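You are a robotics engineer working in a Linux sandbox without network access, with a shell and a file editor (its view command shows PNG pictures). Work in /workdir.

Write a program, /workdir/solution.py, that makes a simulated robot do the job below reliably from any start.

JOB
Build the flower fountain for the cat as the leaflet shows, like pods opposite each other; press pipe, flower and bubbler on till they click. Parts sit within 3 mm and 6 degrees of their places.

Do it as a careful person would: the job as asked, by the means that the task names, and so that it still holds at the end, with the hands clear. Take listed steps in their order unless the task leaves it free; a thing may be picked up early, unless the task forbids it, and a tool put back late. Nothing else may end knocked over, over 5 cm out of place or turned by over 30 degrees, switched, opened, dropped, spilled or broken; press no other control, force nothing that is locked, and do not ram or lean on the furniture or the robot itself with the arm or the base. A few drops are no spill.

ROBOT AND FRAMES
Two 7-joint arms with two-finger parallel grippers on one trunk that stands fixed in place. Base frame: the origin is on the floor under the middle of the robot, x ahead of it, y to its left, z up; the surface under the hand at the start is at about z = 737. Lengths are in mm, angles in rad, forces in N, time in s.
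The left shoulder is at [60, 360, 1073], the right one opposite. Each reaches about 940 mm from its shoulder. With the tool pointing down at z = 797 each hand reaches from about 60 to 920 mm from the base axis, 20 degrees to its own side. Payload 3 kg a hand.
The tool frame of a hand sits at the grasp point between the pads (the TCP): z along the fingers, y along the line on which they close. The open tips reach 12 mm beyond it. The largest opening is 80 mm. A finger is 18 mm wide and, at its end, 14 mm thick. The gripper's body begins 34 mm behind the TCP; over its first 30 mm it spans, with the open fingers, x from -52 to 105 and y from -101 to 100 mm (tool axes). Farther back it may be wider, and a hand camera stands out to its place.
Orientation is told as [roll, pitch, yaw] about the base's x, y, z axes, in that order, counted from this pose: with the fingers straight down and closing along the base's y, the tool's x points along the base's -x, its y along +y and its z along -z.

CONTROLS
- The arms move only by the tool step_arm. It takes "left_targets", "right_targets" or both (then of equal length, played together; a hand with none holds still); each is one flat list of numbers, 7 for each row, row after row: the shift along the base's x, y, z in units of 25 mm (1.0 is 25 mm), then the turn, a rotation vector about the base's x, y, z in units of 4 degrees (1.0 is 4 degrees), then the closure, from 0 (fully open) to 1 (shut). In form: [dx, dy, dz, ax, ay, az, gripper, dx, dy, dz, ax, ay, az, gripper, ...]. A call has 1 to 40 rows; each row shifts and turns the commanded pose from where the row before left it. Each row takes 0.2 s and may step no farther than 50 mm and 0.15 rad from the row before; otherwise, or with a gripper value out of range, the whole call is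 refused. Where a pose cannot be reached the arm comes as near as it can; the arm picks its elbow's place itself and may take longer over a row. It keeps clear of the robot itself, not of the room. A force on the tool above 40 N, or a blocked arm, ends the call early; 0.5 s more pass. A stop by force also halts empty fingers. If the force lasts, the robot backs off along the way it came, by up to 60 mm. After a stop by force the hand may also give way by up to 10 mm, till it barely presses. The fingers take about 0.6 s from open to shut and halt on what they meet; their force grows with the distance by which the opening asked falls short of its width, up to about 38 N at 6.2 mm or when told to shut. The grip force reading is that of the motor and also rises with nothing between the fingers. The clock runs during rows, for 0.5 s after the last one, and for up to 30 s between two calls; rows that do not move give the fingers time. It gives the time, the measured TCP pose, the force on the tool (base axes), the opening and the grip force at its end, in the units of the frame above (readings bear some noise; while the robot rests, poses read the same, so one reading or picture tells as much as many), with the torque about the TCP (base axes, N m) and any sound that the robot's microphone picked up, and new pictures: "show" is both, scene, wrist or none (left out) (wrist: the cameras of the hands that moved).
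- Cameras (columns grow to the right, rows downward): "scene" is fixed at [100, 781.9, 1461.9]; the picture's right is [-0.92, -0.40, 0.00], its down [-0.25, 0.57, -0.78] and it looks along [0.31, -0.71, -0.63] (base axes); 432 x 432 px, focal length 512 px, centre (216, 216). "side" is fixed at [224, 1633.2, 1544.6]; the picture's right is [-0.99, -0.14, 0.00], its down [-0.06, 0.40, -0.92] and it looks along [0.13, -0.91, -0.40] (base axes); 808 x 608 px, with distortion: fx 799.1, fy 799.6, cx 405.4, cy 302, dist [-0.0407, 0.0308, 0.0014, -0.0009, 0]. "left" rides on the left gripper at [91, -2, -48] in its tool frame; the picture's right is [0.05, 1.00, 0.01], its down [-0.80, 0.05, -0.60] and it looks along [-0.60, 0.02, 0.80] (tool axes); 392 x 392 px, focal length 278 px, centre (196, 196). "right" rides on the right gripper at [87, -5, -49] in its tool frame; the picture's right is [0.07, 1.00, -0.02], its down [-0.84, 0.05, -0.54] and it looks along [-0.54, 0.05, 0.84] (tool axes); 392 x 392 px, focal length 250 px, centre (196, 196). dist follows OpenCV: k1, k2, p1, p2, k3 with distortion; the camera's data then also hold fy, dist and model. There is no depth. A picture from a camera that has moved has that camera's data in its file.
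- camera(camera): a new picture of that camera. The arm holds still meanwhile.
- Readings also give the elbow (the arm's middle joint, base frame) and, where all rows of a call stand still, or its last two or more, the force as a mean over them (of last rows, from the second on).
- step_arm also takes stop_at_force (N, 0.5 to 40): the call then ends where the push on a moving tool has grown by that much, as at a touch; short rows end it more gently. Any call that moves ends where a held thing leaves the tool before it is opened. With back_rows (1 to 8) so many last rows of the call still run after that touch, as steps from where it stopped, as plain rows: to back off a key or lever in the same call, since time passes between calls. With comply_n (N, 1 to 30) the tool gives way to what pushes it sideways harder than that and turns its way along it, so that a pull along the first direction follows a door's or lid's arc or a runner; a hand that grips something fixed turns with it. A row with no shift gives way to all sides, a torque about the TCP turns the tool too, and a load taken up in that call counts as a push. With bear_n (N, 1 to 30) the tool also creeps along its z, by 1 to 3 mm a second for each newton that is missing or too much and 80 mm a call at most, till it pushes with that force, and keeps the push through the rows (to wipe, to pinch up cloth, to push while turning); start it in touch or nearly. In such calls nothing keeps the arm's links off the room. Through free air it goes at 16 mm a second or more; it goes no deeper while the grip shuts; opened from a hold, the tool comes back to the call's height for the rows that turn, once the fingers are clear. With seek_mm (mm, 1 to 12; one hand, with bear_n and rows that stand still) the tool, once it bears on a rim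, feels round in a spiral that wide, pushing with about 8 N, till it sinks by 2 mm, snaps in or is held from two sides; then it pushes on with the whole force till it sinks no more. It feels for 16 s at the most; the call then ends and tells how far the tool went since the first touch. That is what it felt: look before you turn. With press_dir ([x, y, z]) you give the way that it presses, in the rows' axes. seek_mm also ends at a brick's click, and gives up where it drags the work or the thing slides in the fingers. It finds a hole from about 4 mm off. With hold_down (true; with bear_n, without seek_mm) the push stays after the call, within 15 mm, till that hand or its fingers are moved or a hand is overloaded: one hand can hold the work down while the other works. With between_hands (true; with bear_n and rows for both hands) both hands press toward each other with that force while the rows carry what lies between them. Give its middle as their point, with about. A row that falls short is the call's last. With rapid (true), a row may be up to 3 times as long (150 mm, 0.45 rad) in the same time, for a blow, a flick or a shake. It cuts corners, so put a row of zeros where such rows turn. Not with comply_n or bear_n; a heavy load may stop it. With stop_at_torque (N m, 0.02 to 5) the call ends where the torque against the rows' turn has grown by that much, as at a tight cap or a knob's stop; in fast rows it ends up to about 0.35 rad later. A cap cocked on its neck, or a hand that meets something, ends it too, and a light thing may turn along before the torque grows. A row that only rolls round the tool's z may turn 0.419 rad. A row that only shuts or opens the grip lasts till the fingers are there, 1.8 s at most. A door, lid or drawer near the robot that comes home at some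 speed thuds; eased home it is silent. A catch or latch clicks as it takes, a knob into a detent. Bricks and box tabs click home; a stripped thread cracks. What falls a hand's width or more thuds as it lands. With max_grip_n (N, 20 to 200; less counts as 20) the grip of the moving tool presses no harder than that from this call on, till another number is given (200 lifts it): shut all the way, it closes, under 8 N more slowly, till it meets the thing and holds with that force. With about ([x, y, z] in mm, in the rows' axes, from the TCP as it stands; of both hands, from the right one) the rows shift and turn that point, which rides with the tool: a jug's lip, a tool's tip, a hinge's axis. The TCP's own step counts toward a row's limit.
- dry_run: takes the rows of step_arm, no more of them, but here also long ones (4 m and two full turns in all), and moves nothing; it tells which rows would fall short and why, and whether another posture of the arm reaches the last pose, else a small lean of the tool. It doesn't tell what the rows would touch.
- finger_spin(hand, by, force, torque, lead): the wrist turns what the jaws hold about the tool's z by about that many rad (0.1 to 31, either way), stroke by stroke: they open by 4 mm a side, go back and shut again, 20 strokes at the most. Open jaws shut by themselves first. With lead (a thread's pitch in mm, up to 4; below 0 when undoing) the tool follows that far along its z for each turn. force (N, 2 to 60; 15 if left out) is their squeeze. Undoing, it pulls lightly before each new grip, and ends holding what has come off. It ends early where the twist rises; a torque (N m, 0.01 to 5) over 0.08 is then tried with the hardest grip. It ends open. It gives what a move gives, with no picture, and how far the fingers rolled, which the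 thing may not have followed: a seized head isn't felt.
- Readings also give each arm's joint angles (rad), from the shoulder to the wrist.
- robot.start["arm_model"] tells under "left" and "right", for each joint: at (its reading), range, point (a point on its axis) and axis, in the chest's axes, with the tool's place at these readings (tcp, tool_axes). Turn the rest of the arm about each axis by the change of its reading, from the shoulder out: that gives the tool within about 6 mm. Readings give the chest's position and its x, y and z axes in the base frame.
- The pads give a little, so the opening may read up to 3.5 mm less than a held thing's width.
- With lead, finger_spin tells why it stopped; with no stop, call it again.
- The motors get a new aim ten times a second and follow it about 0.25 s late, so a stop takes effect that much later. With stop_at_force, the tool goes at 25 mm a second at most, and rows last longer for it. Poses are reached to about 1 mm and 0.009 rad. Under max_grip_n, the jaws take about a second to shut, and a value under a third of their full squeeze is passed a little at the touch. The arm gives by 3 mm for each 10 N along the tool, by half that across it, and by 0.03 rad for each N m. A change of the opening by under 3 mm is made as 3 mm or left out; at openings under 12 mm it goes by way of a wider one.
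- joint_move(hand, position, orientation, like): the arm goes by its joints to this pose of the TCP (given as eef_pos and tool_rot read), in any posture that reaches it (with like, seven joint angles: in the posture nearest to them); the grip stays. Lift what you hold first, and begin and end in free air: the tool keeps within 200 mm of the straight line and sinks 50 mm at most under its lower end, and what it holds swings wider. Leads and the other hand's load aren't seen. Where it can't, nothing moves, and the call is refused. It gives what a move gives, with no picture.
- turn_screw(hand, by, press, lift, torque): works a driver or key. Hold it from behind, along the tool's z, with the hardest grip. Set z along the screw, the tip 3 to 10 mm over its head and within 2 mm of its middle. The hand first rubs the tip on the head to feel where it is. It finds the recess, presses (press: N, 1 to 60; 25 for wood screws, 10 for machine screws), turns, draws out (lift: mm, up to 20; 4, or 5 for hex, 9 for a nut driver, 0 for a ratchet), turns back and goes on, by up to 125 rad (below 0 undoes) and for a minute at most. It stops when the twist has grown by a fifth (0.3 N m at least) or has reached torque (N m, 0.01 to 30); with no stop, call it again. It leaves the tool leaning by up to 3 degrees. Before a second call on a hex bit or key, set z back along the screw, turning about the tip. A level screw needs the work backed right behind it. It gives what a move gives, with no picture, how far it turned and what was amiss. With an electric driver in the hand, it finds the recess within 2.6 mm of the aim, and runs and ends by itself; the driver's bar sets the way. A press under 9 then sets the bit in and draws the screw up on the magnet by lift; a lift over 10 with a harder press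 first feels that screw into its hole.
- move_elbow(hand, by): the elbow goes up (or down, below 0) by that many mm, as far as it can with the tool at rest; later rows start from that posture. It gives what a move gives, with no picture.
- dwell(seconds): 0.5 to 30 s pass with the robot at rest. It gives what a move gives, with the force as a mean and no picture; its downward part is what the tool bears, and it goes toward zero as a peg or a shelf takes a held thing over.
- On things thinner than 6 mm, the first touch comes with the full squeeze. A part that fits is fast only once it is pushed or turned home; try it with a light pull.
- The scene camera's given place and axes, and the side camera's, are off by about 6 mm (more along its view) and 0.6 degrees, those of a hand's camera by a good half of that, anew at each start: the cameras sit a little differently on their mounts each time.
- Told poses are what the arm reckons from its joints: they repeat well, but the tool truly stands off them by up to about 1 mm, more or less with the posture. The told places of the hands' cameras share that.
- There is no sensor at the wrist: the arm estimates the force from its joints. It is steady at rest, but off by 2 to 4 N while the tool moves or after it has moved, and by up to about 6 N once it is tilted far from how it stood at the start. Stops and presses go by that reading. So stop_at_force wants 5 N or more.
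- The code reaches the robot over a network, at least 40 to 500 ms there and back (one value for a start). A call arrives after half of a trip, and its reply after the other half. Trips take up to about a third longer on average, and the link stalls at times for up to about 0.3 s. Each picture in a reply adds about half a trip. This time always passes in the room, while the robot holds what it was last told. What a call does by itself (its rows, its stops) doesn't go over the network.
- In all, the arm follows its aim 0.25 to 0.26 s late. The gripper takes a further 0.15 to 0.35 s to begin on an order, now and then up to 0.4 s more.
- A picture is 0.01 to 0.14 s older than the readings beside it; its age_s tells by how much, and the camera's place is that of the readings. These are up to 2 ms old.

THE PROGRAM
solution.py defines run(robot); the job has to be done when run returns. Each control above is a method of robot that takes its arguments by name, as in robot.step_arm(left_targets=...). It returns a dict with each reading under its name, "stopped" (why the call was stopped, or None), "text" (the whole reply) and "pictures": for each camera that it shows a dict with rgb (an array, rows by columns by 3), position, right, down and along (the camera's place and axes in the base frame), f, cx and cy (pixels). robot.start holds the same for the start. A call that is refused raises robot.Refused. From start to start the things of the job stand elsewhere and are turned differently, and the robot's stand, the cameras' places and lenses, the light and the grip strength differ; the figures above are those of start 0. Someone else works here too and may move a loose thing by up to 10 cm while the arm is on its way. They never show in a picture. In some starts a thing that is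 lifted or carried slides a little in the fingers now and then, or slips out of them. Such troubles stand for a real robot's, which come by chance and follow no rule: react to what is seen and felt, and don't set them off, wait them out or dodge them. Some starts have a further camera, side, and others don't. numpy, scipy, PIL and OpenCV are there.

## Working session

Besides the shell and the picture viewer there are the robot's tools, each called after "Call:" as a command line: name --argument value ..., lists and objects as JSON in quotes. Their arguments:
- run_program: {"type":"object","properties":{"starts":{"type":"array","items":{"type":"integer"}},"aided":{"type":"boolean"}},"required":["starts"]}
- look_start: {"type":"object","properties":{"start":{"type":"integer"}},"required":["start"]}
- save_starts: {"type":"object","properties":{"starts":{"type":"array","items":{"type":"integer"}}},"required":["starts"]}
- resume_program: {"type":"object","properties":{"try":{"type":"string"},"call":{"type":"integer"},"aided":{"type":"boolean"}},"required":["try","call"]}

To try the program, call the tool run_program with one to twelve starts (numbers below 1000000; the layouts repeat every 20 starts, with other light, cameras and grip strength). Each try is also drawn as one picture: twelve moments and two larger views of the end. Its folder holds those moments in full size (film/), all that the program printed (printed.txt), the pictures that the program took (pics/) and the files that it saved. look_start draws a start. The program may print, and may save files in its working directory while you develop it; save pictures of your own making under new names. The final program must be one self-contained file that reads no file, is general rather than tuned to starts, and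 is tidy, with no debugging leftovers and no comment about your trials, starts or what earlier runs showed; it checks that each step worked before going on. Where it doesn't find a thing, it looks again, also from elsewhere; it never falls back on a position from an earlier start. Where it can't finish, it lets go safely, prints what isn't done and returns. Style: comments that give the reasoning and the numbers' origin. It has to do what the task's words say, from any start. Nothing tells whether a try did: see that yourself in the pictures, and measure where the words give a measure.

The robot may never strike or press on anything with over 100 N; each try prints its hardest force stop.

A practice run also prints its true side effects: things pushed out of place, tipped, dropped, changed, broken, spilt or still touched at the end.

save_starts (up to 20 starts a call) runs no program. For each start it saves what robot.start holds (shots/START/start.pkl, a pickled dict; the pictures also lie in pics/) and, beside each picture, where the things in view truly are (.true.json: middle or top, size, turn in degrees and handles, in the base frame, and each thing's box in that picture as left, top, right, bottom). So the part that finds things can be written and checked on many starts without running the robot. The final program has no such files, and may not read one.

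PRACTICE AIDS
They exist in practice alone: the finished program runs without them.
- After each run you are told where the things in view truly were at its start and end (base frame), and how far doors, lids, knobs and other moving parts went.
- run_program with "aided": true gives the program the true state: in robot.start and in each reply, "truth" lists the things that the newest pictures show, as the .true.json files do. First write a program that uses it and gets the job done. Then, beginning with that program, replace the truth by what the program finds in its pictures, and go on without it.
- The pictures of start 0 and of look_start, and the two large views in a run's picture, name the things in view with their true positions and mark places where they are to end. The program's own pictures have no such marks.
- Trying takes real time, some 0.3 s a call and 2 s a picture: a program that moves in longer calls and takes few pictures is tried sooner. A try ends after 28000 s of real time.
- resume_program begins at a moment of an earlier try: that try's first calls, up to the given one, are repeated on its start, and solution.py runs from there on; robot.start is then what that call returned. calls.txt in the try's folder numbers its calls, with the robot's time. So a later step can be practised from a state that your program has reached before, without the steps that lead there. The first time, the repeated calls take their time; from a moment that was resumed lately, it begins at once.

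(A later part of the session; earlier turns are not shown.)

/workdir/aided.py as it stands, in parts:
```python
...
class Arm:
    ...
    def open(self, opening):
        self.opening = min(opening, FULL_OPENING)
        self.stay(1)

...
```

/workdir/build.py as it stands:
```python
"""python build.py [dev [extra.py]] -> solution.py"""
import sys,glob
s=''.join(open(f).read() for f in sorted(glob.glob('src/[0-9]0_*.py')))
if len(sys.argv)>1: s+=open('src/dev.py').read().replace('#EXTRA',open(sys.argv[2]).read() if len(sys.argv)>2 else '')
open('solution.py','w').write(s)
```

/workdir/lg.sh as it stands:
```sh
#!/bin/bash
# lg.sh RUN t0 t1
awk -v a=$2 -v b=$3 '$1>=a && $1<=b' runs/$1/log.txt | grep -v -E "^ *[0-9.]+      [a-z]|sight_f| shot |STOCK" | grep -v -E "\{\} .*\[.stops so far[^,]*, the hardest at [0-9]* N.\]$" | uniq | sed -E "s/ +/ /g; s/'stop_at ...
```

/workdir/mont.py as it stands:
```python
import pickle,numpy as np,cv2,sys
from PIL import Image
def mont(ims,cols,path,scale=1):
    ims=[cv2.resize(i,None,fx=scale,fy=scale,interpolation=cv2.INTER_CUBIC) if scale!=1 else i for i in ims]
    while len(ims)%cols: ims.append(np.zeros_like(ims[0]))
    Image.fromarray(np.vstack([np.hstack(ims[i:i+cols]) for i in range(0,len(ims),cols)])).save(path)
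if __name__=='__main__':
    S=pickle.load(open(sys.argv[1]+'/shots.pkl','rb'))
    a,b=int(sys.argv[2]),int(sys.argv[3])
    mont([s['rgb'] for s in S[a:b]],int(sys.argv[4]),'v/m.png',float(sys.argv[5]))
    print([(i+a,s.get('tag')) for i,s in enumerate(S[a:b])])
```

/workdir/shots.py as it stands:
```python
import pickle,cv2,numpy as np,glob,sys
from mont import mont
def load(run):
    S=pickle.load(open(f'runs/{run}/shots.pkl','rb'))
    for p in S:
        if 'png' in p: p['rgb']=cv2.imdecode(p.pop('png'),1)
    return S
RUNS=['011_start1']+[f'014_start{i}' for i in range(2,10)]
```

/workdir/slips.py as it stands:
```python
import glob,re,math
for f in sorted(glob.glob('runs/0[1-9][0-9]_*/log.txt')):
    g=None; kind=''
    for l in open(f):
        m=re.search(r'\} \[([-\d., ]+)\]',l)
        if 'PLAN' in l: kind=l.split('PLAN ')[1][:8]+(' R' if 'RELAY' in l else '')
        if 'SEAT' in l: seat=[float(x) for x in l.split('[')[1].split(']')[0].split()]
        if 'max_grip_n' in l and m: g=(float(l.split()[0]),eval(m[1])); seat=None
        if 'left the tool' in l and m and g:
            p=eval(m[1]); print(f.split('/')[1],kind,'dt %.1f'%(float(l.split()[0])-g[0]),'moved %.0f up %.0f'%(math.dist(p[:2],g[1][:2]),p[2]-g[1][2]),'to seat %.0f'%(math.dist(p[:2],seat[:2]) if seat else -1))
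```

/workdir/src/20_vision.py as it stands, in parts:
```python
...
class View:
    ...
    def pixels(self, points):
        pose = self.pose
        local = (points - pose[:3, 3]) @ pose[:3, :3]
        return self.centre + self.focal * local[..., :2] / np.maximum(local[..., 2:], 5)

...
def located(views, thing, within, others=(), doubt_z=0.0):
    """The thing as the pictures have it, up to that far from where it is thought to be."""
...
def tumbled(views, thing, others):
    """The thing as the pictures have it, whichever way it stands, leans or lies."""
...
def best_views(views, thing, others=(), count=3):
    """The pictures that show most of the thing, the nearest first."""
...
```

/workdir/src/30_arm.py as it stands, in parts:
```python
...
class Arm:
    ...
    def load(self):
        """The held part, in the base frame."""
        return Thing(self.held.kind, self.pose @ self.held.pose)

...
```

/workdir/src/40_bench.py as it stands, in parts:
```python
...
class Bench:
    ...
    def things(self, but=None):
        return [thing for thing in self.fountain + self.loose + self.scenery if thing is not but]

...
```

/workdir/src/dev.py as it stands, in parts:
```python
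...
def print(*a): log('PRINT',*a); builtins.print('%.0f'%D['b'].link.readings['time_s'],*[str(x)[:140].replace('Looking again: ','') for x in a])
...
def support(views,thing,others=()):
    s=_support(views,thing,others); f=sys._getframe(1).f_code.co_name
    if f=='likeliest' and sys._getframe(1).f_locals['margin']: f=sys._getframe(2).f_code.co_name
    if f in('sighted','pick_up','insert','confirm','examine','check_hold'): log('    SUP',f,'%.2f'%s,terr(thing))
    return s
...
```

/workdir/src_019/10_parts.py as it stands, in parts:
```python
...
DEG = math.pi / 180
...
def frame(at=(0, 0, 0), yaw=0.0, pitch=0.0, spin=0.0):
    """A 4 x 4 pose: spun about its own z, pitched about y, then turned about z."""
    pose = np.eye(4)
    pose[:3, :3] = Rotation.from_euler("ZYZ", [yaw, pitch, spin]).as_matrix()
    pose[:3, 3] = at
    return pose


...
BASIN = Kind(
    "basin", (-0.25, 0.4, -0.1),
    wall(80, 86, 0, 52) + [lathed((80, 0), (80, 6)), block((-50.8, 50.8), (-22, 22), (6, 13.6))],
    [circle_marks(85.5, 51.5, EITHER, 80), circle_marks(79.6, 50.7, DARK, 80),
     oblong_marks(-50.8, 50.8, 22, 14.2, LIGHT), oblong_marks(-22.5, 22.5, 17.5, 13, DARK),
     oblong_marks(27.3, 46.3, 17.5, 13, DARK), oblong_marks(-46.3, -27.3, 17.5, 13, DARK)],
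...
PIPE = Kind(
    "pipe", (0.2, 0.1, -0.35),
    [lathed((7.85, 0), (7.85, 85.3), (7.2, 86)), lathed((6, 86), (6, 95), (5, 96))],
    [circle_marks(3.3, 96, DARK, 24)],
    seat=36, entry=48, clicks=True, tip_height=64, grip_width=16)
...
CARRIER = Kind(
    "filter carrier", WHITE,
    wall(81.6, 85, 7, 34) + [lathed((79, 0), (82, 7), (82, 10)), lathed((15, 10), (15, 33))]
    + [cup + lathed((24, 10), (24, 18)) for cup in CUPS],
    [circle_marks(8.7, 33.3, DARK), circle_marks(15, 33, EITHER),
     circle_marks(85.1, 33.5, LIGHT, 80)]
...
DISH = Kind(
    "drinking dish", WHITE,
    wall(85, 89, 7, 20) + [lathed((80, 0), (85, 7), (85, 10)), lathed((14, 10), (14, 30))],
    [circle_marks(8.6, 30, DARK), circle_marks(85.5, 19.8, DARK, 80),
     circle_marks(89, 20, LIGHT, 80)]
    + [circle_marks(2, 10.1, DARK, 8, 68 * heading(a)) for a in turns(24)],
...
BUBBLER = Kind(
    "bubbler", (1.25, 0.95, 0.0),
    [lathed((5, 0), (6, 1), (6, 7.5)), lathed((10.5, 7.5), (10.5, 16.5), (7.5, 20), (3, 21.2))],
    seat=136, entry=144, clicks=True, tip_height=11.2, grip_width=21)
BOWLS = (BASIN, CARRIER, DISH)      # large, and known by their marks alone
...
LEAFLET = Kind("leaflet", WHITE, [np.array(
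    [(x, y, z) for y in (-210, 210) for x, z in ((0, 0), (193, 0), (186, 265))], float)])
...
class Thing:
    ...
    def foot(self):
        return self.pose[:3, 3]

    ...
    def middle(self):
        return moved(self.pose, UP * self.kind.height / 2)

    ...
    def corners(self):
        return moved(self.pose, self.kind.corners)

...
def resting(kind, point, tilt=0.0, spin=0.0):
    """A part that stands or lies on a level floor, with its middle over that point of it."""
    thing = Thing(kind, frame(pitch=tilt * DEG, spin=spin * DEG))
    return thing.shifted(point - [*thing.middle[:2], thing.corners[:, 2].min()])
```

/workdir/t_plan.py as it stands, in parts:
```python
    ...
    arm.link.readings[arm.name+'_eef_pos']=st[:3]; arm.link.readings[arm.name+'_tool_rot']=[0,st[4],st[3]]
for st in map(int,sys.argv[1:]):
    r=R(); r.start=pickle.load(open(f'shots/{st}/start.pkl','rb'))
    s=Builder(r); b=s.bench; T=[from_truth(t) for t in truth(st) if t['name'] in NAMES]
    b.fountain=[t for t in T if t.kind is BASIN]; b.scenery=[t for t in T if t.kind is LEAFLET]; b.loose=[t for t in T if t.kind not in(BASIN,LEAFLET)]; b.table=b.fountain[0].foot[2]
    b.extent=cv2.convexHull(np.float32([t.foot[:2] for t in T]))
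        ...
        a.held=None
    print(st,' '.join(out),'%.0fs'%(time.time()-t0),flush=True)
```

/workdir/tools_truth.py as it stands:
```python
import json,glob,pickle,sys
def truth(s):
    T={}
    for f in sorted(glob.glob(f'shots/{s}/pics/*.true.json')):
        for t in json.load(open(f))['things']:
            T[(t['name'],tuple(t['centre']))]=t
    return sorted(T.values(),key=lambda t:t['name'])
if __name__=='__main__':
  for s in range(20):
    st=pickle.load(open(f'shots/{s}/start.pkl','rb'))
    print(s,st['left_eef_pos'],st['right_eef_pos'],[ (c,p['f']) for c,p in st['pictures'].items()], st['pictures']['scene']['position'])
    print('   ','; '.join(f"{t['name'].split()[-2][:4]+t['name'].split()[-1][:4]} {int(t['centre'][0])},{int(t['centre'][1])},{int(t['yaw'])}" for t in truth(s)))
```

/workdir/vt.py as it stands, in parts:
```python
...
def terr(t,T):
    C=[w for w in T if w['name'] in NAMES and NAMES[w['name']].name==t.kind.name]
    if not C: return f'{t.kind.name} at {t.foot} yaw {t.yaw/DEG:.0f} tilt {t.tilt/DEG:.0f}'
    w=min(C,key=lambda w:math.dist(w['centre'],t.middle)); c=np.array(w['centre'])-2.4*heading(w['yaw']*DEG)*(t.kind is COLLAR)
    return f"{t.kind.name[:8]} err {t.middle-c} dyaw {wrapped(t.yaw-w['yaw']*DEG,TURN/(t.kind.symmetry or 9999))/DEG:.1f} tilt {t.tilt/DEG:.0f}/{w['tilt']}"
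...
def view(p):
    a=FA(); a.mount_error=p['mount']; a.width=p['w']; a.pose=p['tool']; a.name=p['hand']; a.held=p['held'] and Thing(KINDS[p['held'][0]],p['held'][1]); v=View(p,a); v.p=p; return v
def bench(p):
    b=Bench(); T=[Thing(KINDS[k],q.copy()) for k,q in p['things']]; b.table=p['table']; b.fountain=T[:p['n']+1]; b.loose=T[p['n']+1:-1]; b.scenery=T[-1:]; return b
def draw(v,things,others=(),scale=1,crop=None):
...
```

```bash
cd /workdir && cat > e.py <<'EOF'
s=open('t_plan.py').read()
s=s.replace("for st in map(int,sys.argv[1:]):\n","def shuffle(T,seed):\n    rng=np.random.default_rng(seed); small=[t for t in T if t.kind not in(*BOWLS,PIPE,LEAFLET)]; P=[t.foot.copy() for t in small]\n    for _ in range(300):\n        for t,i in zip(small,rng.permutation(len(P))): t.pose=frame(P[i],rng.uniform(0,7))\n        if all(math.dist(a.foot[:2],c.foot[:2])>a.kind.radius+c.kind.radius+8+10*(c.kind is PIPE) for a in small for c in T if c is not a and c.kind is not LEAFLET): break\n    big=[t for t in T if t.kind in(CARRIER,DISH)]; P=[t.foot.copy() for t in big]\n    for t,i in zip(big,rng.permutation(2)): t.pose=frame(P[i],rng.uniform(0,7))\n    for t in T:\n        if t.kind is BASIN: t.pose=frame(t.foot,rng.uniform(0,7))\n    M=frame((*rng.uniform(-20,20,2),0),rng.uniform(-3,3)*DEG)\n    for t in T: t.pose=M@t.pose\nfor seed in map(int,sys.argv[1:]):\n    st=seed%40\n")
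s=s.replace("    b.fountain=[t for t in T if t.kind is BASIN]","    if seed>=40: shuffle(T,seed)\n    b.fountain=[t for t in T if t.kind is BASIN]").replace("print(st,","print(seed,")
open('t_plan.py','w').write(s)
EOF
python e.py; python build.py dev x_drop.py; (nohup nice python t_plan.py $(seq 40 199) > v/p1.txt 2>&1 &) ; sleep 30; cat v/p1.txt
```

```text
40 pu:r0/-0 fo:r1/-0 fo:r6/15 pi:r0/-0 fi:l5/43 ch:l0/-0 re:r0/-0 ch:r1/-0 re:l0/-0 dr:r1/-0 le:r1/-0 fl:l0/-0 bu:r0/-0 4s
41 pu:r0/-0 fo:l1/-0 fo:r1/-0 pi:r0/-0 fi:r5/43 ch:r0/-0 re:l0/-0 ch:l2/30 re:l1/-0 dr:l0/-0 le:l1/-0 fl:l0/-0 bu:r0/-0 4s
42 pu:l0/-0 fo:l1/-0 fo:l1/-0 pi:r0/-0 fi:l5/43 ch:r1/-0 re:r0/-0 NONE charcoal pod 3s
43 pu:r0/-0 fo:r1/-0 fo:r4/-20 RELAY1827,30[479.1  90. ] fo:r1/-0 pi:r0/-0 fi:r5/43 ch:r0/-0 re:r0/-0 ch:l0/-0 re:r2/-15 dr:l1/-0 le:r1/-0 fl:l0/-0 bu:r0/-0 9s
44 pu:r0/-0 fo:l1/-0 fo:r1/-0 pi:r0/-0 fi:r5/43 ch:r0/-0 re:r0/-0 ch:l0/-0 re:l0/-0 dr:l0/-0 le:l1/-0 fl:r0/-0 bu:r0/-0 4s
```

Call:
run_program --starts '[142,143,144,145,146,147,148,149]' --aided true

```text
start 142: the program ran to its end; ended at 1587 s after 1027 calls; force stops 0; side effects: none; picture: runs/021_start142/film.png
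truly, at the start (base frame, mm): fountain pump middle [358.0, 48.0, 768.0], turned -160.0 degrees; pump foam block middle [354.0, 364.0, 761.0], turned 176.0 degrees; pump foam block middle [704.0, 119.0, 761.0], turned -38.0 degrees; filter carrier middle [594.0, 348.0, 764.0], turned -32.0 degrees; charcoal pod middle [387.0, 498.0, 758.0], turned -88.0 degrees; resin pod middle [457.0, 341.0, 758.0], turned 168.0 degrees; charcoal pod middle [478.0, -290.0, 758.0], turned 100.0 degrees; resin pod middle [359.0, 131.0, 758.0], turned -156.0 degrees; drinking dish middle [544.0, -105.0, 762.0], turned -82.0 degrees; leaf collar middle [373.0, -169.0, 756.0], turned 91.0 degrees; riser pipe middle [499.0, -226.0, 803.0], turned -96.0 degrees; flower spout middle [520.0, 541.0, 758.0], turned -99.0 degrees; spout bubbler middle [425.0, 117.0, 758.0], turned 85.0 degrees; fountain basin middle [560.0, 143.0, 773.0], turned -90.0 degrees; fountain leaflet middle [837.0, 160.0, 880.0], turned -92.0 degrees
truly, at the end (base frame, mm): fountain pump middle [559.0, 143.0, 774.0], turned -90.0 degrees; pump foam block middle [559.0, 107.0, 767.0], turned 90.0 degrees; pump foam block middle [560.0, 180.0, 767.0], turned 90.0 degrees; filter carrier middle [560.0, 142.0, 809.0], turned -90.0 degrees; charcoal pod middle [526.0, 175.0, 813.0], turned -10.0 degrees; resin pod middle [595.0, 176.0, 813.0], turned 158.0 degrees; charcoal pod middle [594.0, 108.0, 813.0], turned 130.0 degrees; resin pod middle [526.0, 108.0, 813.0], turned 109.0 degrees; drinking dish middle [559.0, 143.0, 834.0], turned -60.0 degrees; leaf collar middle [558.0, 144.0, 858.0], turned 126.0 degrees; riser pipe middle [559.0, 143.0, 831.0], turned -66.0 degrees; flower spout middle [559.0,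 143.0, 881.0], turned -136.0 degrees; spout bubbler middle [559.0, 143.0, 894.0], turned 84.0 degrees
134 DROP pump z50.
316 DROP foam blo z50.
612 DROP foam blo z51.
802 DROP filter c z97.
980 DROP resin po z120.
1124 DROP charcoal z50.
1363 DROP leaf col z50.
1587 The fountain is built.

start 143: the program ran to its end; ended at 1972 s after 1150 calls; force stops 0; side effects: none; picture: runs/021_start143/film.png
truly, at the start (base frame, mm): fountain pump middle [473.0, -92.0, 756.0], turned -89.0 degrees; pump foam block middle [478.0, -297.0, 749.0], turned 165.0 degrees; pump foam block middle [457.0, -392.0, 749.0], turned 84.0 degrees; filter carrier middle [591.0, 144.0, 752.0], turned -131.0 degrees; charcoal pod middle [438.0, -6.0, 746.0], turned -102.0 degrees; resin pod middle [426.0, 110.0, 746.0], turned -6.0 degrees; charcoal pod middle [400.0, 165.0, 746.0], turned 15.0 degrees; resin pod middle [601.0, 307.0, 746.0], turned 17.0 degrees; drinking dish middle [648.0, -313.0, 750.0], turned -104.0 degrees; leaf collar middle [533.0, -482.0, 744.0], turned -175.0 degrees; riser pipe middle [587.0, -463.0, 791.0], turned -90.0 degrees; flower spout middle [430.0, -197.0, 746.0], turned -37.0 degrees; spout bubbler middle [419.0, -64.0, 746.0], turned 92.0 degrees; fountain basin middle [644.0, -84.0, 761.0], turned -118.0 degrees; fountain leaflet middle [893.0, -65.0, 868.0], turned -86.0 degrees
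truly, at the end (base frame, mm): fountain pump middle [644.0, -84.0, 762.0], turned 62.0 degrees; pump foam block middle [626.0, -117.0, 755.0], turned -118.0 degrees; pump foam block middle [662.0, -52.0, 755.0], turned -118.0 degrees; filter carrier middle [644.0, -83.0, 797.0], turned -118.0 degrees; charcoal pod middle [689.0, -69.0, 801.0], turned -130.0 degrees; resin pod middle [630.0, -36.0, 801.0], turned -10.0 degrees; charcoal pod middle [597.0, -96.0, 801.0], turned -14.0 degrees; resin pod middle [657.0, -128.0, 801.0], turned -32.0 degrees; drinking dish middle [644.0, -84.0, 822.0], turned -58.0 degrees; leaf collar middle [643.0, -85.0, 846.0], turned -118.0 degrees; riser pipe middle [644.0, -84.0, 819.0], turned -60.0 degrees; flower spout middle [644.0, -84.0, 868.0], turned -28.0 degrees; spout bubbler middle [644.0, -84.0, 882.0], turned 110.0 degrees
143 DROP pump z64.
579 DROP foam blo z50.
750 DROP foam blo z65.
1132 DROP resin po z50.
1371 DROP resin po z51.
1514 DROP drinking z145.
1641 DROP leaf col z51.
1803 DROP flower z50.
1972 The fountain is built.

start 144: the program ran to its end; ended at 1992 s after 1274 calls; force stops 1, the hardest at 43 N; side effects: none; picture: runs/021_start144/film.png
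truly, at the start (base frame, mm): fountain pump middle [644.0, 258.0, 758.0], turned -40.0 degrees; pump foam block middle [467.0, -109.0, 751.0], turned 171.0 degrees; pump foam block middle [509.0, -356.0, 751.0], turned 93.0 degrees; filter carrier middle [709.0, 76.0, 754.0], turned -175.0 degrees; charcoal pod middle [529.0, -585.0, 748.0], turned 104.0 degrees; resin pod middle [563.0, -469.0, 748.0], turned -95.0 degrees; charcoal pod middle [505.0, -280.0, 748.0], turned 28.0 degrees; resin pod middle [511.0, -503.0, 748.0], turned -131.0 degrees; drinking dish middle [714.0, -392.0, 752.0], turned -109.0 degrees; leaf collar middle [446.0, -183.0, 746.0], turned 61.0 degrees; riser pipe middle [644.0, -528.0, 793.0], turned -83.0 degrees; flower spout middle [545.0, 30.0, 748.0], turned -9.0 degrees; spout bubbler middle [482.0, 172.0, 748.0], turned -171.0 degrees; fountain basin middle [704.0, -122.0, 764.0], turned -81.0 degrees
truly, at the end (base frame, mm): fountain pump middle [705.0, -121.0, 765.0], turned -81.0 degrees; pump foam block middle [699.0, -85.0, 758.0], turned 99.0 degrees; pump foam block middle [709.0, -158.0, 758.0], turned 99.0 degrees; filter carrier middle [705.0, -121.0, 799.0], turned -172.0 degrees; charcoal pod middle [734.0, -83.0, 803.0], turned 148.0 degrees; resin pod middle [667.0, -93.0, 803.0], turned -63.0 degrees; charcoal pod middle [676.0, -160.0, 803.0], turned -21.0 degrees; resin pod middle [743.0, -150.0, 803.0], turned -120.0 degrees; drinking dish middle [706.0, -121.0, 824.0], turned -81.0 degrees; leaf collar middle [707.0, -119.0, 848.0], turned 63.0 degrees; riser pipe middle [705.0, -121.0, 822.0], turned -47.0 degrees; flower spout middle [705.0, -121.0, 871.0], turned -81.0 degrees; spout bubbler middle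 [706.0, -121.0, 891.0], turned -177.0 degrees
315 DROP pipe z50.
568 DROP filter c z50.
691 DROP charcoal z50.
836 DROP resin po z50.
1188 DROP flower z121.
1328 DROP bubbler z50.
1430 the bubbler does not click.
1431 the right arm fell short: out of reach.
1573 the bubbler does not click.
1574 the left arm fell short: out of reach.
1708 the bubbler does not click.
1709 the right arm fell short: out of reach.
1848 the bubbler does not click.
1850 the left arm fell short: out of reach.
1983 the bubbler does not click.
1992 Not built in: bubbler

start 145: the program ran to its end; ended at 2180 s after 1088 calls; force stops 0; side effects: none; picture: runs/021_start145/film.png
truly, at the start (base frame, mm): fountain pump middle [645.0, -297.0, 763.0], turned -49.0 degrees; pump foam block middle [541.0, -44.0, 756.0], turned 35.0 degrees; pump foam block middle [498.0, -7.0, 756.0], turned 6.0 degrees; filter carrier middle [770.0, 286.0, 759.0], turned 21.0 degrees; charcoal pod middle [553.0, -469.0, 753.0], turned -124.0 degrees; resin pod middle [525.0, 312.0, 753.0], turned 32.0 degrees; charcoal pod middle [614.0, 80.0, 753.0], turned 15.0 degrees; resin pod middle [516.0, -405.0, 753.0], turned 109.0 degrees; drinking dish middle [780.0, -278.0, 757.0], turned 166.0 degrees; leaf collar middle [700.0, 111.0, 750.0], turned 125.0 degrees; riser pipe middle [679.0, -425.0, 798.0], turned -92.0 degrees; flower spout middle [576.0, 7.0, 753.0], turned 5.0 degrees; spout bubbler middle [580.0, -144.0, 753.0], turned -109.0 degrees; fountain basin middle [749.0, -72.0, 768.0], turned -133.0 degrees
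truly, at the end (base frame, mm): 
232 DROP foam blo z65.
324 no hand can get at the foam block.
799 DROP filter c z51.
1079 DROP resin po z51.
1351 DROP resin po z50.
1672 DROP flower z144.
1798 the flower slipped out of the fingers.
2180 The fountain is built.

start 146: the program ran to its end; ended at 1780 s after 783 calls; force stops 0; side effects: none; picture: runs/021_start146/film.png
truly, at the start (base frame, mm): fountain pump middle [332.0, 424.0, 752.0], turned 148.0 degrees; pump foam block middle [471.0, 110.0, 745.0], turned -153.0 degrees; pump foam block middle [399.0, 610.0, 745.0], turned -34.0 degrees; filter carrier middle [669.0, -2.0, 748.0], turned 112.0 degrees; charcoal pod middle [452.0, 29.0, 742.0], turned 90.0 degrees; resin pod middle [529.0, -39.0, 742.0], turned 25.0 degrees; charcoal pod middle [395.0, 205.0, 742.0], turned 105.0 degrees; resin pod middle [570.0, -167.0, 742.0], turned -100.0 degrees; drinking dish middle [549.0, 529.0, 746.0], turned 120.0 degrees; leaf collar middle [368.0, 293.0, 740.0], turned -63.0 degrees; riser pipe middle [660.0, -126.0, 787.0], turned -84.0 degrees; flower spout middle [468.0, 349.0, 742.0], turned 123.0 degrees; spout bubbler middle [463.0, -143.0, 742.0], turned -6.0 degrees; fountain basin middle [564.0, 200.0, 757.0], turned -43.0 degrees
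truly, at the end (base frame, mm): fountain pump middle [564.0, 201.0, 758.0], turned 137.0 degrees; pump foam block middle [591.0, 176.0, 751.0], turned 137.0 degrees; pump foam block middle [537.0, 226.0, 751.0], turned -43.0 degrees; filter carrier middle [669.0, -1.0, 748.0], turned 112.0 degrees; charcoal pod middle [452.0, 29.0, 742.0], turned 90.0 degrees; resin pod middle [529.0, -39.0, 742.0], turned 25.0 degrees; charcoal pod middle [395.0, 205.0, 742.0], turned 105.0 degrees; resin pod middle [570.0, -167.0, 742.0], turned -100.0 degrees; drinking dish middle [549.0, 529.0, 746.0], turned 120.0 degrees; leaf collar middle [368.0, 293.0, 740.0], turned -63.0 degrees; riser pipe middle [616.0, 0.0, 758.0], turned -3.0 degrees; flower spout middle [468.0, 349.0, 742.0], turned 123.0 degrees; spout bubbler middle [463.0, -143.0, 742.0], turned -6.0 degrees
180 DROP pump z50.
462 DROP foam blo z50.
639 DROP pipe z50.
801 the left arm finds no way.
905 no pipe is to be seen.
1014 no pipe is to be seen.
1117 the left arm finds no way.
1220 no pipe is to be seen.
1353 no pipe is to be seen.
1480 no pipe is to be seen.
1611 no pipe is to be seen.
1743 no pipe is to be seen.
1780 Not built in: pipe, filter carrier, charcoal pod, resin pod, charcoal pod, resin pod, drinking dish, leaf collar, flower, bubbler

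start 147: the program ran to its end; ended at 2253 s after 1426 calls; force stops 0; side effects: cf pod1 on the floor; picture: runs/021_start147/film.png
truly, at the start (base frame, mm): fountain pump middle [335.0, 188.0, 752.0], turned -72.0 degrees; pump foam block middle [312.0, 534.0, 745.0], turned 16.0 degrees; pump foam block middle [390.0, -7.0, 745.0], turned -45.0 degrees; filter carrier middle [558.0, 372.0, 748.0], turned 44.0 degrees; charcoal pod middle [746.0, -129.0, 742.0], turned -116.0 degrees; resin pod middle [351.0, 30.0, 742.0], turned -97.0 degrees; charcoal pod middle [401.0, -188.0, 742.0], turned -27.0 degrees; resin pod middle [385.0, 267.0, 742.0], turned 106.0 degrees; drinking dish middle [592.0, -109.0, 746.0], turned -83.0 degrees; leaf collar middle [432.0, 556.0, 740.0], turned -25.0 degrees; riser pipe middle [599.0, -261.0, 787.0], turned -82.0 degrees; flower spout middle [621.0, 209.0, 742.0], turned 26.0 degrees; spout bubbler middle [346.0, 325.0, 742.0], turned -42.0 degrees; fountain basin middle [513.0, 116.0, 758.0], turned -124.0 degrees; fountain leaflet middle [837.0, 170.0, 864.0], turned -72.0 degrees
truly, at the end (base frame, mm): fountain pump middle [513.0, 116.0, 759.0], turned -124.0 degrees; pump foam block middle [533.0, 146.0, 752.0], turned -123.0 degrees; pump foam block middle [492.0, 85.0, 752.0], turned -124.0 degrees; filter carrier middle [512.0, 117.0, 793.0], turned 57.0 degrees; charcoal pod middle [502.0, 165.0, 797.0], turned -81.0 degrees; resin pod middle [375.0, 1603.0, 12.0], turned -173.0 degrees; charcoal pod middle [522.0, 70.0, 797.0], turned -2.0 degrees; resin pod middle [465.0, 107.0, 797.0], turned 104.0 degrees; drinking dish middle [592.0, -109.0, 746.0], turned -83.0 degrees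; leaf collar middle [432.0, 556.0, 740.0], turned -25.0 degrees; riser pipe middle [513.0, 116.0, 816.0], turned -43.0 degrees; flower spout middle [621.0, 209.0, 742.0], turned 26.0 degrees; spout bubbler middle [346.0, 325.0, 742.0], turned -42.0 degrees
152 DROP pump z64.
350 DROP foam blo z64.
780 DROP charcoal z50.
933 the right arm finds no way.
1041 DROP resin po z91.
1224 the right arm finds no way.
1515 no resin pod is to be seen.
1591 no resin pod is to be seen.
1673 no resin pod is to be seen.
1752 no resin pod is to be seen.
1834 no resin pod is to be seen.
1916 no resin pod is to be seen.
1996 no resin pod is to be seen.
2076 no resin pod is to be seen.
2156 no resin pod is to be seen.
2236 no resin pod is to be seen.
2253 Not built in: resin pod, drinking dish, leaf collar, flower, bubbler

start 148: the program ran to its end; ended at 1478 s after 882 calls; force stops 0; side effects: none; picture: runs/021_start148/film.png
truly, at the start (base frame, mm): fountain pump middle [524.0, 55.0, 765.0], turned -173.0 degrees; pump foam block middle [548.0, 10.0, 758.0], turned 128.0 degrees; pump foam block middle [443.0, 125.0, 758.0], turned -70.0 degrees; filter carrier middle [752.0, -182.0, 761.0], turned -92.0 degrees; charcoal pod middle [494.0, 175.0, 755.0], turned 126.0 degrees; resin pod middle [516.0, 362.0, 755.0], turned 145.0 degrees; charcoal pod middle [701.0, 240.0, 755.0], turned -92.0 degrees; resin pod middle [902.0, -272.0, 755.0], turned -26.0 degrees; drinking dish middle [518.0, 498.0, 759.0], turned -87.0 degrees; leaf collar middle [594.0, -139.0, 752.0], turned 21.0 degrees; riser pipe middle [739.0, -307.0, 800.0], turned -92.0 degrees; flower spout middle [604.0, 287.0, 755.0], turned -61.0 degrees; spout bubbler middle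 [529.0, -69.0, 754.0], turned -67.0 degrees; fountain basin middle [726.0, 69.0, 770.0], turned -40.0 degrees; fountain leaflet middle [943.0, 49.0, 876.0], turned -79.0 degrees
truly, at the end (base frame, mm): fountain pump middle [726.0, 70.0, 771.0], turned -40.0 degrees; pump foam block middle [754.0, 45.0, 764.0], turned 139.0 degrees; pump foam block middle [698.0, 93.0, 764.0], turned -40.0 degrees; filter carrier middle [726.0, 70.0, 806.0], turned 139.0 degrees; charcoal pod middle [730.0, 23.0, 810.0], turned 111.0 degrees; resin pod middle [774.0, 74.0, 810.0], turned 155.0 degrees; charcoal pod middle [723.0, 119.0, 810.0], turned -102.0 degrees; resin pod middle [678.0, 66.0, 810.0], turned -27.0 degrees; drinking dish middle [726.0, 71.0, 831.0], turned -131.0 degrees; leaf collar middle [678.0, -33.0, 752.0], turned 0.0 degrees; riser pipe middle [726.0, 70.0, 828.0], turned -57.0 degrees; flower spout middle [604.0, 287.0, 755.0], turned -61.0 degrees; spout bubbler middle [529.0, -69.0, 754.0], turned -67.0 degrees; fountain basin middle [726.0, 69.0, 770.0], turned -40.0 degrees; fountain leaflet middle [943.0, 49.0, 876.0], turned -79.0 degrees
147 DROP pump z50.
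423 DROP foam blo z51.
785 DROP resin po z50.
1051 DROP resin po z50.
1210 DROP drinking z51.
1335 DROP leaf col z145.
1429 the right arm finds no way.
1431 the right arm finds no way.
1438 the right arm finds no way.
1438 the right arm finds no way.
1438 the right arm finds no way.
1438 the right arm finds no way.
1438 the right arm finds no way.
1438 the right arm finds no way.
1438 the right arm finds no way.
1478 The right hand stays where it is: the right arm finds no way.
1478 Not built in: leaf collar, flower, bubbler

start 149: the program ran to its end; ended at 2278 s after 883 calls; force stops 0; side effects: none; picture: runs/021_start149/film.png
truly, at the start (base frame, mm): fountain pump middle [520.0, -13.0, 752.0], turned -87.0 degrees; pump foam block middle [622.0, 235.0, 745.0], turned -10.0 degrees; pump foam block middle [679.0, 292.0, 745.0], turned 169.0 degrees; filter carrier middle [797.0, 85.0, 748.0], turned 141.0 degrees; charcoal pod middle [507.0, 112.0, 742.0], turned -40.0 degrees; resin pod middle [421.0, -280.0, 742.0], turned 103.0 degrees; charcoal pod middle [582.0, 25.0, 742.0], turned -22.0 degrees; resin pod middle [526.0, 245.0, 742.0], turned 134.0 degrees; drinking dish middle [576.0, -316.0, 746.0], turned 83.0 degrees; leaf collar middle [457.0, -39.0, 740.0], turned -64.0 degrees; riser pipe middle [537.0, -470.0, 787.0], turned -104.0 degrees; flower spout middle [383.0, -469.0, 742.0], turned 177.0 degrees; spout bubbler middle [499.0, -145.0, 742.0], turned -60.0 degrees; fountain basin middle [688.0, -94.0, 757.0], turned -67.0 degrees; fountain leaflet middle [946.0, -213.0, 864.0], turned -104.0 degrees
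truly, at the end (base frame, mm): fountain pump middle [688.0, -94.0, 758.0], turned -67.0 degrees; pump foam block middle [702.0, -128.0, 751.0], turned -67.0 degrees; pump foam block middle [672.0, -60.0, 751.0], turned -67.0 degrees; filter carrier middle [797.0, 85.0, 748.0], turned 141.0 degrees; charcoal pod middle [507.0, 112.0, 742.0], turned -40.0 degrees; resin pod middle [421.0, -280.0, 742.0], turned 103.0 degrees; charcoal pod middle [582.0, 26.0, 742.0], turned -22.0 degrees; resin pod middle [526.0, 245.0, 742.0], turned 134.0 degrees; drinking dish middle [576.0, -316.0, 746.0], turned 83.0 degrees; leaf collar middle [457.0, -39.0, 740.0], turned -64.0 degrees; riser pipe middle [605.0, 126.0, 739.0], turned 91.0 degrees; flower spout middle [383.0, -469.0, 742.0], turned 177.0 degrees; spout bubbler middle [499.0, -145.0, 742.0], turned -60.0 degrees
155 DROP pump z65.
301 the table is not free for the pump.
319 the table is not free for the pump.
338 the pump slipped out of the fingers.
649 DROP foam blo z50.
829 DROP pipe z50.
1001 the pipe has rolled off.
1212 no pipe is to be seen.
1496 the pipe is not where it was.
1628 no pipe is to be seen.
1777 the grip missed the pipe.
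1866 no pipe is to be seen.
2027 no pipe is to be seen.
2140 no pipe is to be seen.
2248 no hand can get at the pipe.
2278 Not built in: pipe, filter carrier, charcoal pod, resin pod, charcoal pod, resin pod, drinking dish, leaf collar, flower, bubbler
```

```bash
cd /workdir; ./lg.sh 021_start144 1328 1432 | cut -c1-150; wc -l v/p1.txt; grep -E "NONE|NOROUTE|Error" v/p1.txt | sed -E 's/ .*(NONE)/ \1/' | cut -c1-60 | tr '\n' ';'
```

```text
1375.6 SUP examine 0.81 bubbler at [475.9 184. 733.9] yaw -1 tilt 0
1375.6 PLAN bubbler right cost 0.0 [475.9 184. 733.9] [59.2 -0. ]
1388.6 SUP sighted 0.99 drinking dish at [ 704.4 -120.5 808.6] yaw 24 tilt 0
1392.7 SUP sighted 0.96 bubbler at [475.6 184.8 734. ] yaw -1 tilt 0
1395.8 SUP pick_up 0.67 bubbler at [475.8 184.7 733.9] yaw -1 tilt 0
1399.6 right {feel} [476.5, 185.1, 757.8]  w 34.8 
1401.0 right {'max_grip_n': 200} [476.5, 185.1, 757.8]  w 19.2 
1402.2 SEAT [ 704.6 -120.9 872.9] home z 896.8
1408.0 SUP check_hold 0.51 bubbler err [-0.5 -0.3 -4.1] dyaw -0.0 tilt 0/180
1408.0 SUP check_hold 0.48 bubbler err [-0.5 -0.3 -4.1] dyaw -0.0 tilt 0/180
1408.0 SUP check_hold 0.80 bubbler err [ 2.4 1. -5.7] dyaw -0.0 tilt 13/180
1408.0 SUP insert 0.94 drinking dish err [-0.5 0.3 -0.4] dyaw -0.3 tilt 0/0
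1410.3 right {feel} [705.8, -120.4, 911.8]  w 19.2 
1415.0 right {feel} [705.2, -120.6, 900.8]  w 19.2 ['touch']
1416.4 right {'bear_n': 20} [707.2, -119.6, 900.1]  w 19.2 
1417.7 right {'bear_n': 22} [707.6, -119.5, 900.1]  w 19.2 
1419.1 right {'bear_n': 24} [707.5, -119.6, 900.0]  w 19.2 
1420.5 right {'bear_n': 26} [707.6, -119.6, 899.9]  w 19.2 
1421.8 right {'bear_n': 28} [707.5, -119.4, 899.8]  w 19.2 
1423.2 right {'bear_n': 30} [707.8, -119.4, 899.8]  w 19.2 
1424.5 right {'bear_n': 22} [707.4, -119.5, 899.8]  w 19.2 
1425.9 right {'bear_n': 24} [707.3, -119.2, 899.8]  w 19.2 
1427.2 right {'bear_n': 26} [707.7, -119.4, 899.8]  w 19.2 
1428.6 right {'bear_n': 28} [707.6, -119.1, 899.7]  w 19.2 
1429.9 right {'bear_n': 30} [708.4, -118.8, 899.6]  w 19.2 
1429.9 PRINT Looking again: the bubbler does not click.
1431.1 PRINT Looking again: the right arm fell short: out of reach.
160 v/p1.txt
42 NONE charcoal pod 3s;62 NONE charcoal pod 15s;82 NONE resin pod 8s;102 NONE charcoal pod 4s;182 NONE flower 11s;185 pu:r0/-0 fo:r1/-0 fo:r4/15 pi:r0/-0 fi:r8/43NOROUTE ch:r;
```

```bash
cd /workdir && cat > a.py <<'EOF'
from vt import *
I=[]
for r,ts in (('021_start144',(1376,1560,1700,1840)),('020_start117',(2400,2480))):
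  S=load(r)
  for t in ts:
    P=[p for p in S if p['t']<t and p['tag']=='examine'][-3:]; V=[view(p) for p in P]; b=bench(P[0]); part=[x for x in b.loose if x.kind is BUBBLER][0]; o=b.things(part); out=[]
    for tilt in (0,90,180):
        sh=resting(BUBBLER,np.array([*part.middle[:2],b.table]),tilt); s=located(V,sh,8,o,3); out.append('%d: %.2f z%.1f'%(tilt,support(V,s,o),s.corners[:,2].min()-b.table))
        if t==1376 and tilt!=90: I+=[draw(v,[s],o,4,220) for v in V]
    s=tumbled(V,part,o); print(r,t,out,'tumbled %.0f'%(s.tilt/DEG))
mont(I,6,'v/m.png')
EOF
python a.py; ./lg.sh 021_start149 829 1500 | grep -v "SUP pick\|sighted" | cut -c1-130 | head -40
```

```text
021_start144 1376 ['0: 0.81 z-3.0', '90: 0.60 z-1.3', '180: 0.83 z-0.1'] tumbled 0
021_start144 1560 ['0: 0.83 z-2.7', '90: 0.63 z-1.0', '180: 0.85 z0.1'] tumbled 0
021_start144 1700 ['0: 0.84 z-2.9', '90: 0.61 z-1.4', '180: 0.86 z-0.0'] tumbled 0
021_start144 1840 ['0: 0.85 z-2.8', '90: 0.70 z-1.0', '180: 0.88 z0.1'] tumbled 0
020_start117 2400 ['0: 0.70 z-1.0', '90: 0.73 z-0.8', '180: 0.70 z1.8'] tumbled 61
020_start117 2480 ['0: 0.61 z0.0', '90: 0.87 z0.4', '180: 0.62 z2.7'] tumbled 91
 912.7 SUP examine 0.71 pipe err [0.7 0.4 0.7] dyaw 0.0 tilt 102/101
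 912.7 PLAN pipe right cost 13.5 RELAY [ 575.4 -431.3 766.6] [103.2 35. ]
 954.1 right {feel} [560.9, -368.4, 761.5]  w 22.6 
 955.8 right {'max_grip_n': 200} [560.8, -368.4, 761.5]  w 14.8 
 975.5 right {feel} [603.4, 120.3, 792.8]  w 14.8 ['touch']
1000.8 SUP examine 0.46 pipe err [ 1.2 -2.9 -0.2] dyaw -0.0 tilt 89/90
1000.8 PRINT Looking again: the pipe has rolled off.
1151.2 DRY right hand would fall short: row 4, 5 (row 4: joint 1 at its end (1 is at the shoulder); short by 4.0 mm and 0.105 rad;
1151.2 DRY right hand would fall short: row 2, 3, 4, 5, 6, 7 (row 2: joint 1 at its end (1 is at the shoulder); short by 9.0 mm an
1151.2 DRY right hand would fall short: row 2, 3, 4, 5, 6, 7 (row 2: joint 1 at its end (1 is at the shoulder); short by 69.0 mm a
1151.2 DRY right hand would fall short: row 6, 7 (row 6: joint 1 at its end (1 is at the shoulder); short by 11.0 mm and 0.0 rad; 
1151.2 DRY right hand would fall short: row 6, 7 (row 6: joint 1 at its end (1 is at the shoulder); short by 12.0 mm and 0.0 rad; 
1151.2 DRY right hand would fall short: row 4, 5 (row 4: joint 1 at its end (1 is at the shoulder); short by 11.0 mm and 0.349 rad
1151.2 DRY right hand would fall short: row 2, 3, 4, 5, 6, 7 (row 2: joint 1 at its end (1 is at the shoulder); short by 9.0 mm an
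1151.2 DRY right hand would fall short: row 2, 3, 4, 5, 6, 7 (row 2: joint 1 at its end (1 is at the shoulder); short by 69.0 mm a
1151.2 DRY right hand would fall short: row 5, 6, 7 (row 5: joint 1 at its end (1 is at the shoulder); short by 1.0 mm and 0.279 r
1151.2 DRY right hand would fall short: row 6, 7 (row 6: joint 1 at its end (1 is at the shoulder); short by 60.0 mm and 0.0 rad; 
1151.2 DRY right hand would fall short: row 4, 5 (row 4: joint 1 at its end (1 is at the shoulder); short by 12.0 mm and 0.454 rad
1151.2 DRY right hand would fall short: row 2, 3, 4, 5, 6, 7 (row 2: joint 1 at its end (1 is at the shoulder); short by 9.0 mm an
1151.2 DRY right hand would fall short: row 2, 3, 4, 5, 6, 7 (row 2: joint 1 at its end (1 is at the shoulder); short by 69.0 mm a
1151.2 DRY right hand would fall short: row 5, 6, 7 (row 5: joint 1 at its end (1 is at the shoulder); short by 4.0 mm and 0.314 r
1151.2 DRY right hand would fall short: row 6, 7 (row 6: joint 1 at its end (1 is at the shoulder); short by 44.0 mm and 0.0 rad; 
1166.7 SUP examine 0.31 pipe err [-302. -880.9 36.1] dyaw -0.0 tilt 65/90
1212.5 SUP examine 0.37 pipe err [ 51.6 -405.2 -4.8] dyaw 0.0 tilt 128/90
1212.5 PRINT Looking again: no pipe is to be seen.
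1329.1 SUP examine 0.32 pipe err [-24.2 -16.2 26.3] dyaw 0.0 tilt 146/90
1380.6 SUP examine 0.29 pipe err [ 5.8 -219.2 -5.3] dyaw -0.0 tilt 0/90
1423.1 SUP examine 0.37 pipe err [ 11.5 -231.2 12.3] dyaw 0.0 tilt 150/90
1470.5 SUP examine 0.81 pipe err [362.7 385.6 43.4] dyaw 0.0 tilt 87/90
1470.5 PLAN pipe left cost 23.0 RELAY [1014. 499.4 779.6] [-179.7 48. ]
1496.3 PRINT Looking again: the pipe is not where it was.
```

View /workdir/v/m.png

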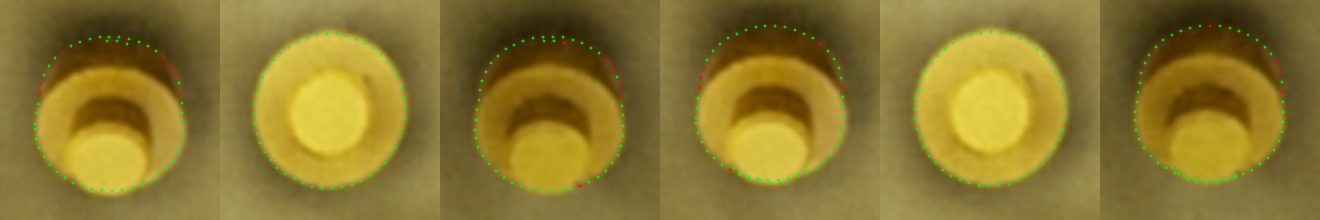

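```bash
cd /workdir && cat > a.py <<'EOF'
from vt import *
I=[]
for r,t in (('021_start149',1001),('021_start146',800),('019_start136',580)):
    S=load(r)
    P=[p for p in S if p['t']<t and p['tag']=='examine'][-3:]; V=[view(p) for p in P]; b=bench(P[0]); part=[x for x in b.loose if x.kind is PIPE][0]; o=b.things(part)
    s=tumbled(V,part,o); print(r,P[0]['t'],'%.2f'%support(V,s,o),terr(s,P[1]['truth'])); I+=[draw(v,[s],o,1.6,300) for v in V]
    P=[p for p in S if p['t']>t and p['tag']=='survey'][:8] or [p for p in S if p['tag']=='survey'][-8:]; c=[np.array(w['centre']) for p in P for w in p['truth'] if w['name']=='riser pipe'][0]
    v=best_views([view(p) for p in P],resting(PIPE,c,90))[0]; I.append(cv2.resize(cv2.getRectSubPix(v.p['rgb'],(150,150),tuple(map(float,v.pixels(c)))),(300,300),interpolation=cv2.INTER_CUBIC))
mont(I,4,'v/m.png')
EOF
python a.py;  ./lg.sh 021_start146 639 1020 | grep -v "SUP pick\|sighted\|DRY" | cut -c1-130 | head -12;  ./lg.sh 021_start148 1335 1432 | grep -v "sighted" | cut -c1-150 | head -12
```

```text
021_start149 991.1 0.46 pipe err [ 1.2 -2.9 -0.2] dyaw -0.0 tilt 89/90
021_start146 757.1 0.36 pipe err [-191.2 -519.8   14.9] dyaw -0.0 tilt 73/93
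019_start136 567.2 0.64 pipe err [1.1 0.1 0.4] dyaw -0.0 tilt 0/0
 639.1 DROP pipe [650.3 -28. 50.2] fountain [564.6 200.3]
 639.1 PRINT Looking again: DROP pipe z50.
 722.8 SUP examine 0.40 pipe err [-317.8 -407.8 -15.6] dyaw 0.0 tilt 90/93
 767.1 SUP examine 0.36 pipe err [-191.2 -519.8 14.9] dyaw -0.0 tilt 73/93
 800.9 PRINT Looking again: the left arm finds no way.
 904.6 PRINT Looking again: no pipe is to be seen.
1013.6 SUP examine 0.34 pipe err [ 140.6 -461.3 -23.2] dyaw 0.0 tilt 166/93
1013.6 PRINT Looking again: no pipe is to be seen.
1335.0 DROP leaf collar [694.6 3.5 144.7] fountain [726.8 70.9]
1335.0 PRINT Looking again: DROP leaf col z145.
1389.5 SUP examine 0.87 leaf collar err [-0.1 -0.8 1.3] dyaw 0.7 tilt 0/0
1389.5 PLAN leaf collar right cost 4.2 [675.5 -35.9 744.8] [-106.3 45. ]
1423.7 SUP pick_up 0.84 leaf collar err [-0.3 -0.8 1.1] dyaw -0.1 tilt 0/0
1426.6 right {feel} [673.7, -38.4, 769.4]  w 38.9 
1427.8 right {'max_grip_n': 200} [673.8, -38.4, 769.5]  w 23.4 
1429.0 SEAT [725.5 68.7 845.8] home z 870.7
1429.0 PRINT Looking again: the right arm finds no way.
1431.2 PRINT Looking again: the right arm finds no way.
```

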